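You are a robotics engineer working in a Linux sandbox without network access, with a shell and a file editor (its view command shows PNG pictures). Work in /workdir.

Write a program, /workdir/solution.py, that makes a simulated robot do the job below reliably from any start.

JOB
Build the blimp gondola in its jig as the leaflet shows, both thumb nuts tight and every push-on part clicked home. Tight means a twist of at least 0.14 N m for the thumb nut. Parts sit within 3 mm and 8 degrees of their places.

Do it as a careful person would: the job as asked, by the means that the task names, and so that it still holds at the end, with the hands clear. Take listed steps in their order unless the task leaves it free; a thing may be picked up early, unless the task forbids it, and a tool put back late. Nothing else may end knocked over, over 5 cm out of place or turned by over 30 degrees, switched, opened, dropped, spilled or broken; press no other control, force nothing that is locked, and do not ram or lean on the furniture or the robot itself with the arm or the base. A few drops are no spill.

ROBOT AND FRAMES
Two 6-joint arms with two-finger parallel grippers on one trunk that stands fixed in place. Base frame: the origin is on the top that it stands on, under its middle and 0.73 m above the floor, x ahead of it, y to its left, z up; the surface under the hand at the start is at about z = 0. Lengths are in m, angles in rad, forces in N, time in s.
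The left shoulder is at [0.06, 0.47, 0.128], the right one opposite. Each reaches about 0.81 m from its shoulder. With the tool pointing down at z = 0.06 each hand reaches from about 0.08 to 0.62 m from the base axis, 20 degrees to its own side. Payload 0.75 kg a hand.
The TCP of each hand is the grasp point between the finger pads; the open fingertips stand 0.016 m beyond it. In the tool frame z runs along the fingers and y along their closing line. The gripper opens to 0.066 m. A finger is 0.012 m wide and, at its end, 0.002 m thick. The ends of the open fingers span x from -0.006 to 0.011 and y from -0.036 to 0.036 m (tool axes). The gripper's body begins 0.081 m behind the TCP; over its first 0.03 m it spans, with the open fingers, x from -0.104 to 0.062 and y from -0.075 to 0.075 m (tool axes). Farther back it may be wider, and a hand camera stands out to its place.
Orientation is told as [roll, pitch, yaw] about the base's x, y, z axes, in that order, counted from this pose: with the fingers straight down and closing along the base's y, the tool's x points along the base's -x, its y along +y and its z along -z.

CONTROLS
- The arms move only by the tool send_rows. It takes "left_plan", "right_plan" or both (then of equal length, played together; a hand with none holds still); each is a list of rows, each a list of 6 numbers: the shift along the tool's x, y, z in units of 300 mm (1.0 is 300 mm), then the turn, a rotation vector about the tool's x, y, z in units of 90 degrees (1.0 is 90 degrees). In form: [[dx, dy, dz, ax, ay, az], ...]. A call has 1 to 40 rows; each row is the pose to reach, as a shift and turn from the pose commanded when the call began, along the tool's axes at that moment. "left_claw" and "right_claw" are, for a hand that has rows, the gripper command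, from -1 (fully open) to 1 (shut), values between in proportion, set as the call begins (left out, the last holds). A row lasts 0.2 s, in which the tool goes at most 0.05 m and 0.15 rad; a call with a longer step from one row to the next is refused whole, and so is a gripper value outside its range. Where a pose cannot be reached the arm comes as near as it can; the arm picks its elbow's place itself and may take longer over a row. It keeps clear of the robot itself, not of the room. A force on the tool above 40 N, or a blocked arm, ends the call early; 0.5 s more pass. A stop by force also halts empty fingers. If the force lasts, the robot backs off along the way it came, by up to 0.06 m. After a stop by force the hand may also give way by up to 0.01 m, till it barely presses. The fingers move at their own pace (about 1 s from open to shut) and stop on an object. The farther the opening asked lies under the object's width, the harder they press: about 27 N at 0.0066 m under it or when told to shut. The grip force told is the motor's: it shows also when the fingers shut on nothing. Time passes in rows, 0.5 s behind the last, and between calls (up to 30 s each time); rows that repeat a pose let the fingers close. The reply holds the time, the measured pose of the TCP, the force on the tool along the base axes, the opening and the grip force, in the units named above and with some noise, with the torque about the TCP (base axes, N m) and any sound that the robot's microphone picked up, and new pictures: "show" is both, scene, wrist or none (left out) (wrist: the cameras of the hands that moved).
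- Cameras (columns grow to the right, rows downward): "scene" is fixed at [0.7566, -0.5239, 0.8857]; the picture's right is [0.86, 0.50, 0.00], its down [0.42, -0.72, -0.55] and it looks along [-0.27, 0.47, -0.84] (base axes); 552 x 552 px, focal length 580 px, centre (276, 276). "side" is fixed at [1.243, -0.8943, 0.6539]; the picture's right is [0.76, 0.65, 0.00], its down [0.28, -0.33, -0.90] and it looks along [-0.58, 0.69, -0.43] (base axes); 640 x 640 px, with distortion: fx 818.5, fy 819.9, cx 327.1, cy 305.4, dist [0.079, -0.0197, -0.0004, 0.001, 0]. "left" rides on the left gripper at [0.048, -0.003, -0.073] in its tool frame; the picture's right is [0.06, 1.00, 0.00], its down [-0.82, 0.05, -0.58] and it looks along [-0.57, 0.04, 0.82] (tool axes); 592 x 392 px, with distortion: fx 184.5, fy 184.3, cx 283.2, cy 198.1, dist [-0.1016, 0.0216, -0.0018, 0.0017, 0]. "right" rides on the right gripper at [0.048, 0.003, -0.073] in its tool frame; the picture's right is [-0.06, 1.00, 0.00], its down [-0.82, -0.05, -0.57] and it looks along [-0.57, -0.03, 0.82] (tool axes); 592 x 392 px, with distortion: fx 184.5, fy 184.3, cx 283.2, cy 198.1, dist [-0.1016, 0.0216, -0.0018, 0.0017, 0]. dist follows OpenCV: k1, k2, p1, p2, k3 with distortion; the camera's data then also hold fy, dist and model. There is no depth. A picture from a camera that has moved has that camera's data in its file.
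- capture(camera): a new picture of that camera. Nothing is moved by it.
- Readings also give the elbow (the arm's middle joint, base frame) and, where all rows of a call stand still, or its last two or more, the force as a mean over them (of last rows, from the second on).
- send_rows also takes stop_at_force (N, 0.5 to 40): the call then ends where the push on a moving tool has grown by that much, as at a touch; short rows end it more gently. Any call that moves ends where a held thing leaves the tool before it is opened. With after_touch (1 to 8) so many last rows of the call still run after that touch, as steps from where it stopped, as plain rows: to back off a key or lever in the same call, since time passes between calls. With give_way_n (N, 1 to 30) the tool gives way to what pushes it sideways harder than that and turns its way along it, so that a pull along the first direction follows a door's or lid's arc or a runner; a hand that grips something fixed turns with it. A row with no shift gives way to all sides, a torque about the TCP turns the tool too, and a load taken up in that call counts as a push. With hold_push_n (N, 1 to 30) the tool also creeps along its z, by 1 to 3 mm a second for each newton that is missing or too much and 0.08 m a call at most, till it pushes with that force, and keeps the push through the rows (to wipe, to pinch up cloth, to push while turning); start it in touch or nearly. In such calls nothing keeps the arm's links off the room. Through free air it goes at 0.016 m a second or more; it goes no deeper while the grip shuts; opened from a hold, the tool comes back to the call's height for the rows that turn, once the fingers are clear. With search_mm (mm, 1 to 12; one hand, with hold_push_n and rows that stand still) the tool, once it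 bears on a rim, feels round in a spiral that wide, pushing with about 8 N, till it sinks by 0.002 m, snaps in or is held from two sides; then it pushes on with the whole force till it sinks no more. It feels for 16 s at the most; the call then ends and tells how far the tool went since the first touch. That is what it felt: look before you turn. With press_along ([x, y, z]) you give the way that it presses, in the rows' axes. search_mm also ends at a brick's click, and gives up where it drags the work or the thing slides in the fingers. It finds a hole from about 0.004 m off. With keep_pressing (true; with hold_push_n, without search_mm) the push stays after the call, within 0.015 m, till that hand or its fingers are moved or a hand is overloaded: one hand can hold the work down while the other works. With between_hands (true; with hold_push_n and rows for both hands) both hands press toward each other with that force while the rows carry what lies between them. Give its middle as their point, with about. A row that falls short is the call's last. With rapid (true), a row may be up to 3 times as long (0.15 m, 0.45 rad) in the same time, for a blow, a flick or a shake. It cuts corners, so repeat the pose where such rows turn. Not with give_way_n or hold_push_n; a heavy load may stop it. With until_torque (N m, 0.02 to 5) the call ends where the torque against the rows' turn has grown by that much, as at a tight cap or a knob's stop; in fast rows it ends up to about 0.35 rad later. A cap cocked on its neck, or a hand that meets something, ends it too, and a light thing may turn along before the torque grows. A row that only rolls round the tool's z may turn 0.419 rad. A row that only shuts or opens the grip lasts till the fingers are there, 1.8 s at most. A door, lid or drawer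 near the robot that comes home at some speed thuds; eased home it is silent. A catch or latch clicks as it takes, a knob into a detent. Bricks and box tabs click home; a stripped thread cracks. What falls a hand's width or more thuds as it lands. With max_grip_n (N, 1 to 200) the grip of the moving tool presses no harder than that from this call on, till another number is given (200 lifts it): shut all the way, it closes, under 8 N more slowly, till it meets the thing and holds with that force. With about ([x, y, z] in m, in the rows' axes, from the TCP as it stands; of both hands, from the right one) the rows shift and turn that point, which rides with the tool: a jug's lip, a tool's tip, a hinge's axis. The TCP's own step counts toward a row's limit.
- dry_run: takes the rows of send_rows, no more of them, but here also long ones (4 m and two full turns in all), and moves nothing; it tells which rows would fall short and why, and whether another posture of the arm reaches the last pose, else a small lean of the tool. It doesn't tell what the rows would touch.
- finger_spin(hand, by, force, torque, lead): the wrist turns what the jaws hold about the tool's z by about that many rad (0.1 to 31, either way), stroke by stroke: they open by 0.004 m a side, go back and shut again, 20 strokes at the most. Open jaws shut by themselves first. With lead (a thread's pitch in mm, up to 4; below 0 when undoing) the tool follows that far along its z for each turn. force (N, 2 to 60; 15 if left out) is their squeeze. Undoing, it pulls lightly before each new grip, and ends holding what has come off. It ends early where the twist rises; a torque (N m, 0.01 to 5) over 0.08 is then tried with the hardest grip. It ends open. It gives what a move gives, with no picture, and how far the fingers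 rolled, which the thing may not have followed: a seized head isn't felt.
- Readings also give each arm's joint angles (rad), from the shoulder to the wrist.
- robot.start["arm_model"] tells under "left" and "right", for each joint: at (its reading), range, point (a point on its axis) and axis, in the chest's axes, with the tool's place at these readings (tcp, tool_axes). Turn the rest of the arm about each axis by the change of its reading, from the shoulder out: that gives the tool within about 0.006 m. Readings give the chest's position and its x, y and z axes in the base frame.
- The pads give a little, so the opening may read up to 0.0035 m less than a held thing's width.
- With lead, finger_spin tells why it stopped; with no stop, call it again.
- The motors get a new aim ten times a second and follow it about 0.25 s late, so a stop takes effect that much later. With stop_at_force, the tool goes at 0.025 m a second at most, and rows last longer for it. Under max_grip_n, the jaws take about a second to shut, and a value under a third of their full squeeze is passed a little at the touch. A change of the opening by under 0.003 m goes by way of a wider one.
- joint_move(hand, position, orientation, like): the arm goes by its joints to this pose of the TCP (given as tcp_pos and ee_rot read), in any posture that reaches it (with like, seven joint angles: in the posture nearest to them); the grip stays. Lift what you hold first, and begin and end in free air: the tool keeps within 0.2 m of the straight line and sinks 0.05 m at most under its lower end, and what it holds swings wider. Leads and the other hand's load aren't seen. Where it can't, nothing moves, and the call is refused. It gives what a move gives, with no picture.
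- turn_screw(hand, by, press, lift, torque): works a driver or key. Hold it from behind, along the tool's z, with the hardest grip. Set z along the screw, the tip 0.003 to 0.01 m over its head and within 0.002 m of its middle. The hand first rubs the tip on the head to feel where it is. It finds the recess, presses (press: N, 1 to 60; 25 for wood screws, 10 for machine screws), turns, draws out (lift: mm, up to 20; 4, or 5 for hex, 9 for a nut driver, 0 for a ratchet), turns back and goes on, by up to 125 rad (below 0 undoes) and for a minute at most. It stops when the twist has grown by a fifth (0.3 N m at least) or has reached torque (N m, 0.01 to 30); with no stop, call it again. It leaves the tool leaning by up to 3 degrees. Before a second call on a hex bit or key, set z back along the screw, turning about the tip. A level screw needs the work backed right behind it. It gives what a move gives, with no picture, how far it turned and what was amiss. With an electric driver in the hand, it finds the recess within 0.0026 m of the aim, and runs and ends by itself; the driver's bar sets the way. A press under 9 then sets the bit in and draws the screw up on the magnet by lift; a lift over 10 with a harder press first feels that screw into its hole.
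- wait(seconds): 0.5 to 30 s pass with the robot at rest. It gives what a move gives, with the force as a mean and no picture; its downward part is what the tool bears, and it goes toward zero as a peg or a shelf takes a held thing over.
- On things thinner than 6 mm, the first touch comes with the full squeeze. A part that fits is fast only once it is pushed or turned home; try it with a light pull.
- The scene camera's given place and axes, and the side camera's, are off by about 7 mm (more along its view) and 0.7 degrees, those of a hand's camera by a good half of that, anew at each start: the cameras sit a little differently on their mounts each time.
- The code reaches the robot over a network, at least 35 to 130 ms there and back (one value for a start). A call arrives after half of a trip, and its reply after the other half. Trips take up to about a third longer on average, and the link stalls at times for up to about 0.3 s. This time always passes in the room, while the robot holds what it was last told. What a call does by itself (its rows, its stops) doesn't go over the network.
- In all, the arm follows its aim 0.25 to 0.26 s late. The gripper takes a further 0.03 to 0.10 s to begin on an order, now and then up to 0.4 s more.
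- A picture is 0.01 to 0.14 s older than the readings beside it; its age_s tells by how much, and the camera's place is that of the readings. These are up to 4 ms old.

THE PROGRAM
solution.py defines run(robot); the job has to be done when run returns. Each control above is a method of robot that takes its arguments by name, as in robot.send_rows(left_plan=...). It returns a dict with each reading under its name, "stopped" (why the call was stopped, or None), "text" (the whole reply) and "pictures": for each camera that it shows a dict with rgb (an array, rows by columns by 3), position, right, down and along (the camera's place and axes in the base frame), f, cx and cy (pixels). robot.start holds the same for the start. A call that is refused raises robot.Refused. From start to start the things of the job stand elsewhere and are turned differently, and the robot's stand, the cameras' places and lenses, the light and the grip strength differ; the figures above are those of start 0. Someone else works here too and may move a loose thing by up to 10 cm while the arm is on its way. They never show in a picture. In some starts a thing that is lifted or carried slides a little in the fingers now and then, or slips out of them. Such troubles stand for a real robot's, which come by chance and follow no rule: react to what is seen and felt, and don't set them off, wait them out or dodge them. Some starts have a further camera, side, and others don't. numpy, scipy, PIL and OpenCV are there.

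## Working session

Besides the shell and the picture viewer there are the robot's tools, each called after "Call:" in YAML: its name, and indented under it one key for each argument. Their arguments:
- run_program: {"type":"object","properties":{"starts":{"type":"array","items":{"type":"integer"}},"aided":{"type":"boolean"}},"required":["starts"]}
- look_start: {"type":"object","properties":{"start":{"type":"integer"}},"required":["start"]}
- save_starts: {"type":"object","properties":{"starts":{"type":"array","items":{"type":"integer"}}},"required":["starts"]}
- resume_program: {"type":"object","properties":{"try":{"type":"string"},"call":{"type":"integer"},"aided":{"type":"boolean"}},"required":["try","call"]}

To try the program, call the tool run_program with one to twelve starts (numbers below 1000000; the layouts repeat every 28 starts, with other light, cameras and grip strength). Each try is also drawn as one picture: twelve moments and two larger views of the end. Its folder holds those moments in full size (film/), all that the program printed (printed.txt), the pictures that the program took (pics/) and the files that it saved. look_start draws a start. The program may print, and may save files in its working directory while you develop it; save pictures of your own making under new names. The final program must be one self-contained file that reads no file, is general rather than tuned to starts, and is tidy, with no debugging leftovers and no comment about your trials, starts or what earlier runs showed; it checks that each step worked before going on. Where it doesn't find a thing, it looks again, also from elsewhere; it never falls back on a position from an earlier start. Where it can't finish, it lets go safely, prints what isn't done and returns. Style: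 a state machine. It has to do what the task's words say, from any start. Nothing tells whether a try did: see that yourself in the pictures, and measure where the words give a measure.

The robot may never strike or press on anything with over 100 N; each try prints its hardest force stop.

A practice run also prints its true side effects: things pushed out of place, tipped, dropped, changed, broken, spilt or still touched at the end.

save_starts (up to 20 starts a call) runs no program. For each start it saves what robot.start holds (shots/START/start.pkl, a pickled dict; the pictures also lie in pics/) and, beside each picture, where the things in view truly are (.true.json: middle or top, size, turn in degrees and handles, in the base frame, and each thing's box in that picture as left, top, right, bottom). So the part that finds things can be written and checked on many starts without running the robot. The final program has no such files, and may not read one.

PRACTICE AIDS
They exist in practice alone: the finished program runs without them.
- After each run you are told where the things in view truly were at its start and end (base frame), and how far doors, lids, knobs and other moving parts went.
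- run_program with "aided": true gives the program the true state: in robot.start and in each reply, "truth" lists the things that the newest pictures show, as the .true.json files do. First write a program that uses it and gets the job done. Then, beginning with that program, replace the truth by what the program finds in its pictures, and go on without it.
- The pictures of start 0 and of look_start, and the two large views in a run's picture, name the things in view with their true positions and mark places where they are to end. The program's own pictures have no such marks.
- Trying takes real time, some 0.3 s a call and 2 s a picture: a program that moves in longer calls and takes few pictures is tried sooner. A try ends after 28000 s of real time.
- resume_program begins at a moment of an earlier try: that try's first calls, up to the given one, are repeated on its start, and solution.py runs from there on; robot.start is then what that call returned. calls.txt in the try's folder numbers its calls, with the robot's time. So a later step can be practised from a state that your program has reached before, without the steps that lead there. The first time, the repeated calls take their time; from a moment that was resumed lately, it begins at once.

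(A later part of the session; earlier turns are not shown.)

View /workdir/dev/v/a.png

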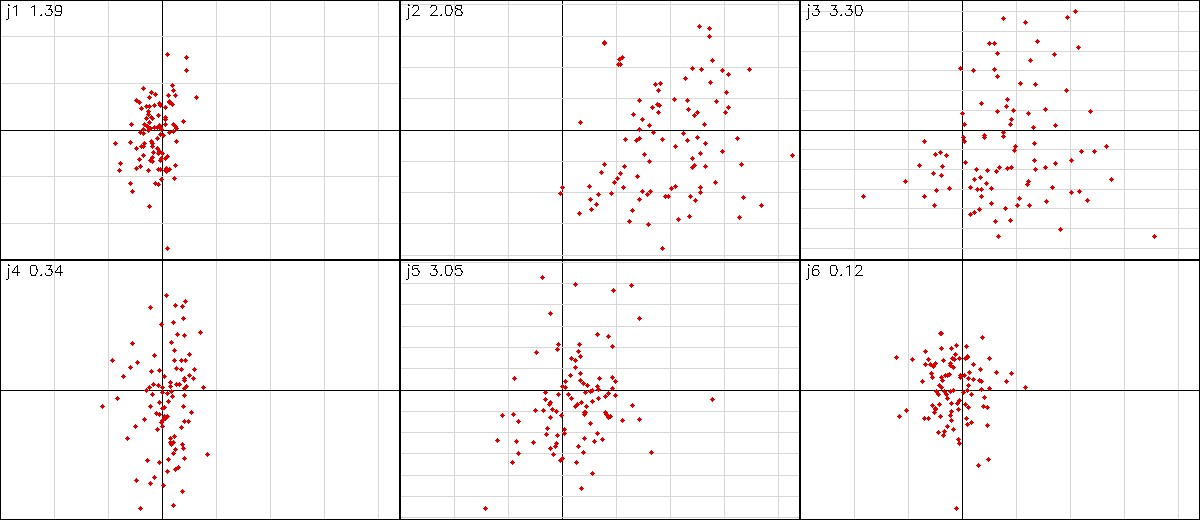

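```bash
cd /workdir; ls; wc -l src/* dev/*.py
```

```text
dev
pics
runs
shots
solution.py
src
start0
    11 src/_head.py
    83 src/a_geometry.py
    88 src/b_solids.py
    81 src/c_shapes.py
   162 src/d_vision.py
    67 src/e_kinematics.py
   204 src/f_finding.py
   215 src/g_world.py
    80 src/h_space.py
   124 src/i_planning.py
   121 src/j_arm.py
    94 src/k_stock.py
   215 src/m_job.py
    63 dev/ba.py
    14 dev/boot1.py
    21 dev/boot2.py
     6 dev/build.py
  1569 dev/core.py
    17 dev/crops.py
    54 dev/ffit.py
     6 dev/fr.py
    24 dev/geo.py
    57 dev/harness.py
    24 dev/kfit.py
    22 dev/kfit2.py
    73 dev/lib0.py
    27 dev/lk.py
     5 dev/mk.py
    19 dev/mklay.py
    15 dev/mont.py
    21 dev/ov.py
    12 dev/pl.py
    22 dev/planleaf.py
    44 dev/plansurvey.py
    21 dev/plansurvey2.py
    62 dev/sv.py
    12 dev/t.py
     9 dev/t1.py
     9 dev/t2.py
     8 dev/t3.py
     8 dev/t4.py
     7 dev/t5.py
    14 dev/t6.py
    15 dev/t7.py
     7 dev/t8.py
    11 dev/t9.py
    11 dev/tail.py
    24 dev/tp.py
    18 dev/truecam.py
    14 dev/ts.py
    14 dev/x.py
  3924 total
```

```bash
cd /workdir; cat src/_head.py src/a_geometry.py src/b_solids.py src/c_shapes.py
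```

```text
"""Builds the blimp gondola in its jig."""

import collections
import copy
import itertools

import cv2
import numpy as np
from scipy.optimize import linear_sum_assignment
from scipy.spatial import ConvexHull
from scipy.spatial.transform import Rotation
MM = 0.001
UP = np.array([0.0, 0.0, 1.0])
TOOL_DOWN = np.diag([-1.0, 1.0, -1.0])


def unit(v):
    v = np.asarray(v, float)
    return v / np.maximum(np.linalg.norm(v, axis=-1, keepdims=True), 1e-12)


def wrap(angle):
    return (angle + np.pi) % (2 * np.pi) - np.pi


def turn(vector):
    """Rotation matrix of a rotation vector."""
    return cv2.Rodrigues(np.asarray(vector, float))[0]


def turn_of(matrix):
    """Rotation vector of a rotation matrix."""
    return Rotation.from_matrix(matrix[:3, :3]).as_rotvec()


def rot_x(a):
    c, s = np.cos(a), np.sin(a)
    return np.array([[1, 0, 0], [0, c, -s], [0, s, c]])


def rot_y(a):
    c, s = np.cos(a), np.sin(a)
    return np.array([[c, 0, s], [0, 1, 0], [-s, 0, c]])


def rot_z(a):
    c, s = np.cos(a), np.sin(a)
    return np.array([[c, -s, 0], [s, c, 0], [0, 0, 1]])


def frame(rotation=None, position=(0, 0, 0)):
    pose = np.eye(4)
    if rotation is not None:
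        pose[:3, :3] = rotation
    pose[:3, 3] = position
    return pose


def flat(x, y, yaw=0.0, z=0.0):
    """Pose of something that stands upright."""
    return frame(rot_z(yaw), (x, y, z))


def inverse(pose):
    return frame(pose[:3, :3].T, -pose[:3, :3].T @ pose[:3, 3])


def apply(pose, points):
    return np.asarray(points, float) @ pose[:3, :3].T + pose[:3, 3]


def shifted(pose, shift):
    return frame(pose[:3, :3], pose[:3, 3] + shift)


def raised(pose, height):
    return shifted(pose, UP * height)


def nudged(pose, twist):
    """The pose turned about its own origin and shifted; twist is (turn, shift) in base axes."""
    return frame(turn(twist[:3]) @ pose[:3, :3], pose[:3, 3] + twist[3:])


def twist_between(a, b):
    return np.r_[turn_of(b[:3, :3] @ a[:3, :3].T), b[:3, 3] - a[:3, 3]]


def yaw_of(pose):
    return np.arctan2(pose[1, 0], pose[0, 0])


def tilt_of(pose):
    return np.arccos(np.clip(pose[2, 2], -1, 1))
class Solid:
    """A convex body of one colour, given by its corners in mm, less any convex cuts."""

    def __init__(self, corners, colour=None, cuts=()):
        corners = np.asarray(corners, float) * MM
        hull = ConvexHull(corners)
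        _, first, face = np.unique(np.round(hull.equations * [1e3, 1e3, 1e3, 1e5]) + 0.0, axis=0,
                                   return_index=True, return_inverse=True)
        face = face.ravel()
        self.normals, self.offsets = hull.equations[first, :3], hull.equations[first, 3]
        self.corners = corners[hull.vertices]
        self.colour, self.cuts = colour, list(cuts)
        self.centre = (corners.min(0) + corners.max(0)) / 2
        self.radius = np.linalg.norm(corners - self.centre, axis=1).max()
        rows = []
        for i, others in enumerate(hull.neighbors):
            for k, j in enumerate(others):
                if j > i and face[i] != face[j]:
                    a, b = corners[np.delete(hull.simplices[i], k)]
                    count = max(1, round(np.linalg.norm(b - a) / 0.002))
                    for share in (np.arange(count) + 0.5) / count:
                        rows.append(np.r_[a + (b - a) * share, unit(b - a),
                                          self.normals[face[i]], self.normals[face[j]]])
        self.edges = np.array(rows)

    def span(self, origin, rays, shrink):
        """Where each ray enters and leaves the uncut body, and through which faces."""
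        slope = rays @ self.normals.T
        slope[np.abs(slope) < 1e-9] = 1e-9
        reach = -(self.normals @ origin + self.offsets + shrink) / slope
        near, far = np.where(slope < 0, reach, -np.inf), np.where(slope > 0, reach, np.inf)
        i, j, rows = near.argmax(1), far.argmin(1), np.arange(len(rays))
        return near[rows, i], far[rows, j], i, j

    def hit(self, origin, rays):
        """Distance and surface normal at which each ray meets the body."""
        near, far, face, _ = self.span(origin, rays, 3e-5)
        normal = self.normals[face]
        for cut in self.cuts:
            start, end, _, face = cut.span(origin, rays, -3e-5)
            inside = (start <= near) & (near < end)
            near = np.where(inside, end, near)
            normal[inside] = -cut.normals[face[inside]]
        return np.where((near < far) & (near > 0), near, np.inf), normal


def box(xs, ys, zs, colour=None, cuts=()):
    return Solid(list(itertools.product(xs, ys, zs)), colour, cuts)


def lathe(profile, colour=None, at=(0, 0), cuts=()):
    """A round body about a vertical axis from (radius, height) pairs."""
    sides = 24 if max(r for r, _ in profile) < 15 else 48
    angles = np.arange(sides) * 2 * np.pi / sides
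    grow = 2 / (1 + np.cos(np.pi / sides))
    return Solid([(at[0] + r * grow * np.cos(a), at[1] + r * grow * np.sin(a), z)
                  for r, z in profile for a in angles], colour, cuts)


def rod(radius, zs, colour=None, at=(0, 0), cuts=()):
    return lathe([(radius, z) for z in zs], colour, at, cuts)


class Shape:
    """Solids that make up one thing, with points along all their edges."""

    def __init__(self, *solids):
        self.solids = solids
        bodies = [(body, body is not solid) for solid in solids for body in [solid] + solid.cuts]
        edges = np.vstack([body.edges for body, _ in bodies])
        self.points, self.tangents, self.side_a, self.side_b = np.hsplit(edges, 4)
        self.hollow = np.concatenate([np.full(len(body.edges), cut) for body, cut in bodies])
        self.sharp = (self.side_a * self.side_b).sum(1) < 0.8
        corners = np.vstack([solid.corners for solid in solids])
        self.low, self.high = corners.min(0), corners.max(0)
        self.centre = (self.low + self.high) / 2
        self.radius = np.linalg.norm(corners - self.centre, axis=1).max()

    def gap(self, points):
        """How far points lie beside the thing, seen from above."""
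        return np.min([np.linalg.norm(np.maximum(np.maximum(solid.corners.min(0) - points, points - solid.corners.max(0)), 0)[..., :2], axis=-1)
                       for solid in self.solids], 0)

    def outline(self, eye):
        """Indices of the edge points that may show as an edge from this place."""
        sight = eye - self.points
        a, b = (self.side_a * sight).sum(1) > 0, (self.side_b * sight).sum(1) > 0
        return np.flatnonzero(np.where(self.hollow, self.sharp, (a != b) | (self.sharp & a)))
COLOURS = {
    "mat": (85, 120, 92), "unknown": (90, 90, 90), "paper": (135, 135, 138), "wood": (175, 145, 108),
    "white": (205, 205, 212), "black": (48, 48, 56), "steel": (135, 135, 138), "orange": (225, 115, 40),
    "yellow": (225, 200, 45), "brass": (120, 100, 30), "purple": (95, 55, 165), "board": (28, 105, 62),
    "green": (32, 130, 72), "red": (170, 42, 42), "pink": (215, 95, 170), "blue": (35, 90, 190),
    "grey": (115, 120, 140),
}
SIDES = (-1, 1)


def pod(colour):
    return Shape(rod(12, (0, 14), colour), rod(9, (14, 31), colour), rod(7.5, (31, 31.5), "steel"),
                 rod(2, (31.5, 41), "steel"))


def propeller(colour):
    rim = [(6 * np.sin(a), 14.5 + 9 * np.cos(a), skin) for a in np.arange(16) * np.pi / 8 for skin in (-0.5, 0.5)]
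    blade = rim @ rot_y(0.35).T + [0, 0, 5]
    return Shape(lathe([(7, 0), (7, 15), (6.3, 18), (4.4, 20.5), (1.5, 22)], colour),
                 *[Solid(blade * [s, s, 1], colour) for s in SIDES])


def fin(root):
    return Solid([(x, y, root + z) for x, z in ((-15, 0), (15, 0), (-33, 52), (-14, 52)) for y in (-3, 3)], "red")


def finger(side):
    """A finger in the tool's axes, with its tip's inner face at y = 0."""
    def slab(*levels):
        return Solid([(x, side * y, z) for z, xs, ys in levels for x in xs for y in ys], "unknown")

    return Shape(slab((16.5, (-3, 7.7), (-0.3, 2)), (-28, (-19, 21), (3.5, 22))),
                 slab((-24, (-18, 22), (3.3, 19)), (-32, (-24, 29), (4, 25)), (-44, (-29, 30), (5, 28)),
                      (-66, (-21, 24), (7, 28))))


STAND = box((-28, 28), (-25, 25), (0, 18), "wood")
SHAPES = {
    "jig": Shape(
        box((-120, 120), (-50, 50), (0, 8), "wood"), box((24, 56), (-115, 115), (0, 8), "wood"),
        Solid([(x, y, z) for x, y in ((104, -22), (104, 22), (118, 0)) for z in (8, 8.2)], "orange"),
        *[box((29, 51), (s * 89, s * 111), (8, 30), "wood") for s in SIDES],
        *[box(xs, (s * 29, s * 37), (8, 18), "wood") for s in SIDES for xs in ((-89, -59), (59, 89))],
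        *[box(xs, (s * 20, s * 29), (8, 18), "wood") for s in SIDES for xs in ((-89, -81), (81, 89))],
        *[rod(4, (8, 9.5), "steel", (e * 108, s * 40)) for s in SIDES for e in SIDES]),
    "hull": Shape(
        box((-80, 80), (-28, 28), (0, 30), "white", [
            box((-55.5, 7.5), (-17.5, 17.5), (20, 30)), box((33.6, 46.4), (-28, 28), (22, 30)),
            *[rod(7.3, (12, 30), at=(66, s * 13)) for s in SIDES]]),
        box((-116, -80), (-12, 12), (0, 24), "white", [box((-111, -88), (-3, 3), (10, 24))]),
        box((80, 106), (-15, 15), (0, 18), "orange"), box((90, 98), (-4, 4), (18, 26), "black"),
        *[rod(2.5, (30, 57), "steel", (x, 0)) for x in (-66, 18)]),
    "battery": Shape(box((-30.4, 30.4), (-16.4, 16.4), (0, 20), "purple"), box((-13.5, 13.5), (-14, 14), (20, 20.1), "white")),
    "slug": Shape(lathe([(6, 0), (7, 1), (7, 29), (6, 30)], "brass")),
    "spacer": Shape(rod(7, (0, 16), "black", cuts=[rod(3.2, (0, 16))])),
    "nut": Shape(rod(11, (0, 12), "yellow", cuts=[rod(3, (0, 12))])),
    "board": Shape(
        box((-54, 54), (-25, 25), (0, 2), "board", [rod(3.5, (0, 2), at=(s * 42, 0)) for s in SIDES]),
        *[box((-26, 26), (s * 20, s * 25), (2, 9), "black") for s in SIDES],
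        box((12, 16), (-8, 8), (2, 10), "blue"), box((-16, -12), (-8, 8), (2, 10), "pink"),
        box((-52, -44), (14, 23), (2, 5), "white"), box((44, 52), (-23, -14), (2, 5), "steel"),
        *[box((e * x, e * (x + 2.5)), (s * 16, s * 20), (2, 2.6), "black")
          for x in (30.75, 35.75) for s in SIDES for e in SIDES]),
    "boom": Shape(
        box((-6, 6), (-88, 88), (0, 12), "black"),
        *[box((-9, 9), (s * 29, s * 34), (0, 14), "black") for s in SIDES],
        box((-12, 12), (88, 112), (0, 12), "red"), box((-12, 12), (-112, -88), (0, 12), "green"),
        *[rod(4, (12, 22), "steel", (0, s * 100)) for s in SIDES]),
    "duct": Shape(rod(29, (0, 27), "white", cuts=[rod(27, (0, 27))]),
                  rod(13, (0, 8), "white", cuts=[rod(9.4, (0, 8))])),
    "red pod": pod("red"), "green pod": pod("green"),
    "orange propeller": propeller("orange"), "black propeller": propeller("black"),
    "gyro": Shape(box((-8, 8), (-13, 13), (0, 22), "pink")),
    "radio": Shape(box((-8, 8), (-13, 13), (0, 22), "blue")),
    "camera": Shape(box((-10, 10), (-12, 12), (0, 26), "grey"),
                    Solid([(x, 7 * np.cos(a), 17 + 7 * np.sin(a)) for x in (10, 16)
                           for a in np.arange(24) * np.pi / 12], "black")),
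    "fin": Shape(fin(0)), "stand": Shape(STAND), "fin in stand": Shape(STAND, fin(18)),
    "leaflet": Shape(Solid([(x - back, y, z) for x, z in ((0, 0), (-132, 272)) for y in (-212, 212) for back in (0, 3)], "paper")),
}
FINGERS = [finger(side) for side in SIDES]
```

```bash
cd /workdir; cat src/d_vision.py src/e_kinematics.py
```

```text
def tint(rgb):
    """Brightness and two colour ratios on a log scale, so that differences don't depend on the light."""
    r, g, b = np.moveaxis(np.log(np.asarray(rgb, np.float32) + 12), -1, 0)
    return np.stack([(r + g + b) * (0.55 / 3), r - g, b - g], -1)


PALETTE = list(COLOURS)
TINTS = tint([COLOURS[name] for name in PALETTE])


class View:
    """One picture with its lens."""

    def __init__(self, picture):
        self.rgb = np.asarray(picture["rgb"], np.float32)
        self.size = np.array(self.rgb.shape[1::-1])
        self.focal = np.array([picture["f"], picture.get("fy", picture["f"])], float)
        self.middle = np.array([picture["cx"], picture["cy"]], float) - 0.5
        self.dist = np.array(picture.get("dist", np.zeros(5)), float)
        u, _, vt = np.linalg.svd(np.array([picture["right"], picture["down"], picture["along"]], float).T)
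        self.told = frame(u @ vt, picture["position"])
        self.softened, self.off_mat = {}, None

    def project(self, camera, points):
        local = (points - camera[:3, 3]) @ camera[:3, :3]
        depth = np.maximum(local[..., 2], 1e-4)
        x, y = local[..., 0] / depth, local[..., 1] / depth
        k1, k2, p1, p2, k3 = self.dist
        r2 = np.minimum(x * x + y * y, 9.0 if self.focal[0] < 300 else 1.0)
        gain = 1 + r2 * (k1 + r2 * (k2 + r2 * k3))
        return np.stack([x * gain + 2 * p1 * x * y + p2 * (r2 + 2 * x * x),
                         y * gain + 2 * p2 * x * y + p1 * (r2 + 2 * y * y)], -1) * self.focal + self.middle

    def slopes(self, camera, points):
        """Pixels, and pixels per metre along each base axis."""
        pixels = self.project(camera, points[:, None] + np.vstack([np.zeros(3), np.eye(3) * 1e-5]))
        return pixels[:, 0], (pixels[:, 1:] - pixels[:, :1]) / 1e-5

    def rays(self, camera, pixels):
        lens = np.array([[self.focal[0], 0, self.middle[0]], [0, self.focal[1], self.middle[1]], [0, 0, 1]])
        plain = cv2.undistortPointsIter(np.asarray(pixels, float).reshape(-1, 1, 2), lens, self.dist,
                                        None, None, (3, 40, 1e-6)).reshape(-1, 2)
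        return unit(np.c_[plain, np.ones(len(plain))] @ camera[:3, :3].T)

    def inside(self, pixels, margin=0):
        return ((pixels >= margin) & (pixels <= self.size - 1 - margin)).all(-1)

    def tints(self, blur):
        if blur not in self.softened:
            self.softened[blur] = tint(cv2.GaussianBlur(self.rgb, (0, 0), blur))
        return self.softened[blur]


def sample(image, pixels):
    """Values of an image at a two-dimensional array of pixel places."""
    return cv2.remap(image, pixels.astype(np.float32), None, cv2.INTER_LINEAR, borderMode=cv2.BORDER_REPLICATE)


def cast(bodies, eye, rays):
    """Distance, normal, colour and body of what each ray meets first; the table is body -1."""
    depth = np.where(rays[:, 2] < -1e-3, -eye[2] / np.minimum(rays[:, 2], -1e-3), 9.0)
    normal = np.tile(UP, (len(rays), 1))
    colour, owner = np.zeros(len(rays), int), np.full(len(rays), -1)

    def toward(centre, radius, directions):
        along = directions @ centre
        return np.flatnonzero((centre @ centre - along * along < radius * radius) & (along > -radius))

    for index, (shape, pose) in enumerate(bodies):
        near = toward(apply(pose, shape.centre) - eye, shape.radius, rays)
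        if not len(near):
            continue
        origin, local = (eye - pose[:3, 3]) @ pose[:3, :3], rays[near] @ pose[:3, :3]
        for solid in shape.solids:
            some = toward(solid.centre - origin, solid.radius, local)
            if len(some):
                reach, facing = solid.hit(origin, local[some])
                first = reach < depth[near[some]]
                rows = near[some[first]]
                depth[rows], normal[rows] = reach[first], facing[first] @ pose[:3, :3].T
                colour[rows], owner[rows] = PALETTE.index(solid.colour), index
    return depth, normal, colour, owner


class Edges:
    """Points on the edges that some of the bodies should show in a view, with the contrast to expect."""

    def __init__(self, view, camera, bodies, wanted, spacing=4.0, gap=1.2):
        eye = camera[:3, 3]
        rows = [np.zeros((0, 11))]
        for index in wanted:
            shape, pose = bodies[index]
            some = shape.outline((eye - pose[:3, 3]) @ pose[:3, :3])
            rows.append(np.c_[np.full(len(some), index), some, shape.points[some],
                              apply(pose, shape.points[some]), shape.tangents[some] @ pose[:3, :3].T])
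        rows = np.vstack(rows)
        rows = rows[view.inside(view.project(camera, rows[:, 5:8]), 5)]
        pixels, slopes = view.slopes(camera, rows[:, 5:8])
        along = unit(np.einsum("nij,ni->nj", slopes, rows[:, 8:]))
        across = np.c_[-along[:, 1], along[:, 0]]
        sight = rows[:, 5:8] - eye
        aside = unit(np.cross(rows[:, 8:], sight))
        aside *= (gap / (np.einsum("nij,ni,nj->n", slopes, aside, across) + 1e-9))[:, None]
        cell = np.c_[np.floor(pixels / spacing), np.floor(np.arctan2(*along.T) % np.pi / 0.8), rows[:, 0],
                     np.floor(np.linalg.norm(sight, axis=1) / 0.02)]
        keep = np.unique(cell @ [1, 1e3, 1e6, 1e7, 1e9], return_index=True)[1]
        depth = cast(bodies, eye, unit(sight[keep]))[0]
        keep = keep[depth > np.linalg.norm(sight[keep], axis=1) - 0.0007]
        both = cast(bodies, eye, unit(np.vstack([sight[keep] - aside[keep], sight[keep] + aside[keep]])))
        depth, normal, colour, owner = (values.reshape(2, len(keep), *values.shape[1:]) for values in both)
        step = np.abs(np.einsum("ni,ni->n", normal[0], unit(sight[keep] + aside[keep]) * depth[1][:, None]
                                - unit(sight[keep] - aside[keep]) * depth[0][:, None]))
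        real = (colour[0] != colour[1]) | ((normal[0] * normal[1]).sum(1) < 0.85) | (step > 0.002)
        real &= (owner == rows[keep, 0]).any(0) & (colour != PALETTE.index("unknown")).all(0)
        keep = keep[real]
        self.body, self.number = rows[keep, 0].astype(int), rows[keep, 1].astype(int)
        self.local, self.pixels, self.across = rows[keep, 2:5], pixels[keep], across[keep]
        self.colours = colour[:, real].T
        self.contrast = TINTS[self.colours[:, 1]] - TINTS[self.colours[:, 0]]
        self.clear = np.linalg.norm(self.contrast, axis=1) > 0.2

    def __len__(self):
        return len(self.body)

    def places(self, poses):
        """The points in the base frame, given the pose of each body."""
        poses = np.asarray(poses)[self.body]
        return np.einsum("nij,nj->ni", poses[:, :3, :3], self.local) + poses[:, :3, 3]


def likeness(change, contrast):
    """1 where a change of tint is the expected one, 0 where there is none, below 0 where it is reversed."""
    return 2 * (change * contrast).sum(-1) / ((change ** 2).sum(-1) + (contrast ** 2).sum(-1) + 1e-6)


def agreement(view, edges, pixels, blur, rows):
    """How well the picture shows the expected contrast at each of several sets of pixel places."""
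    image, reach = view.tints(blur), edges.across[rows] * (0.8 + blur)
    return likeness(sample(image, pixels + reach) - sample(image, pixels - reach), edges.contrast[rows])


def find_edges(view, edges, pixels, reach):
    """Offset across each edge at which the picture shows it, and how surely (0 to 1)."""
    steps = np.arange(-reach - 2, reach + 2.01, 0.5)
    line = pixels[:, None] + steps[:, None] * edges.across[:, None]
    along = edges.across[:, None, ::-1] * [1, -1]
    profile = sum(sample(view.rgb, line + k * along) for k in (-1.0, 0.0, 1.0)) / 3
    tints = tint(profile)
    change = tints[:, 8:] - tints[:, :-8]
    size = (change ** 2).sum(-1)
    quality = np.where(edges.clear[:, None], np.maximum(likeness(change, edges.contrast[:, None]), 0),
                       0.5 * size / (size + 0.01))
    rise = unit(profile[:, 8:] - profile[:, :-8])
    rate = profile[:, 3:] - profile[:, :-3]
    rate = (rate[:, 1:] + rate[:, :-1]) / 2
    before, at, after = (np.einsum("nsc,nsc->ns", rate[:, k:k + rise.shape[1]], rise) for k in (1, 2, 3))
    offsets = steps[4:-4] + 0.25 * np.clip((before - after) / np.minimum(before - 2 * at + after, -1e-9), -1, 1)
    crisp = np.linalg.norm(profile[:, 6:-2] - profile[:, 2:-6], axis=-1)
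    quality = quality * ((at >= before) & (at > after)) * crisp ** 2 / (crisp ** 2 + 64)
    best = (quality * np.exp(-0.7 * (offsets / reach) ** 2)).argmax(1)
    rows = np.arange(len(best))
    return offsets[rows, best], quality[rows, best]
HANDS = ("left", "right")
SHOULDERS = {"left": np.array([0.06, 0.47, 0.128]), "right": np.array([0.06, -0.47, 0.128])}
UPPER_ARM = np.array([0.0595, 0.0, 0.3])
FOREARM, HAND_LENGTH = 0.3, 0.1998
ELBOW_BEND = np.arctan2(UPPER_ARM[0], UPPER_ARM[2])
JOINT_LOW = np.array([-2.2, -1.7, 0.42, -2.2, 0.25, -2.95])
JOINT_HIGH = np.array([2.2, 1.17, 2.75, 2.2, 2.1, 2.95])


def joints_in(reply, hand):
    """The six joint angles, counted the same way for both arms."""
    sign = -1 if hand == "left" else 1
    return np.delete(reply[hand + "_joint angles"], 2) * [sign, 1, 1, sign, 1, sign]


def tool_in(reply, hand):
    return frame(Rotation.from_euler("xyz", reply[hand + "_ee_rot"]).as_matrix() @ TOOL_DOWN, reply[hand + "_tcp_pos"])


def links(hand, joints):
    """Elbow, wrist and tool pose at these joint angles."""
    upper = rot_z(joints[0]) @ rot_y(joints[1])
    lower = upper @ rot_y(joints[2])
    tool = lower @ rot_z(joints[3]) @ rot_y(joints[4]) @ rot_z(joints[5])
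    elbow = SHOULDERS[hand] + upper @ UPPER_ARM
    wrist = elbow + lower[:, 2] * FOREARM
    return elbow, wrist, frame(tool, wrist + tool[:, 2] * HAND_LENGTH)


def forward(hand, joints):
    return links(hand, joints)[2]


def solve(hand, poses):
    """Joint angles for one or many tool poses; beyond reach, those of the stretched arm."""
    x, y, z = np.moveaxis(poses[..., :3, 3] - poses[..., :3, 2] * HAND_LENGTH - SHOULDERS[hand], -1, 0)
    upper, far = np.linalg.norm(UPPER_ARM), x * x + y * y + z * z
    bend = np.arccos(np.clip((far - upper ** 2 - FOREARM ** 2) / (2 * upper * FOREARM), -1, 1))
    swing = np.arctan2(y, x)
    rise = np.arctan2(np.hypot(x, y), z) - np.arctan2(FOREARM * np.sin(bend), upper + FOREARM * np.cos(bend))
    c, s, cp, sp = np.cos(swing), np.sin(swing), np.cos(rise + bend), np.sin(rise + bend)
    lower = np.stack([np.stack(row, -1) for row in ((c * cp, s * cp, -sp), (-s, c, 0 * c), (c * sp, s * sp, cp))], -2)
    m = lower @ poses[..., :3, :3]
    return np.stack([swing, rise - ELBOW_BEND, bend + ELBOW_BEND, np.arctan2(m[..., 1, 2], m[..., 0, 2]),
                     np.arccos(np.clip(m[..., 2, 2], -1, 1)), np.arctan2(m[..., 2, 1], -m[..., 2, 0])], -1)


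def within_limits(joints):
    return ((joints > JOINT_LOW) & (joints < JOINT_HIGH)).all(-1)


def aimed(position, heading, lean):
    """Tool pose whose fingers lean from straight down toward the heading, which the camera then faces too."""
    return frame(rot_z(heading) @ rot_y(-lean) @ TOOL_DOWN, position)


def rows_between(hand, start, end, step=0.045, swing=0.135):
    """Joint angles from start to end, close enough together to be played as rows."""
    count = 1
    while True:
        joints = np.linspace(start, end, count + 1)
        poses = [forward(hand, q) for q in joints]
        sizes = np.linalg.norm([twist_between(a, b).reshape(2, 3) for a, b in zip(poses, poses[1:])], axis=2)
        excess = (sizes.max(0) / [swing, step]).max()
        if excess <= 1:
            return list(joints[1:])
        count = max(count + 1, int(count * excess))
```

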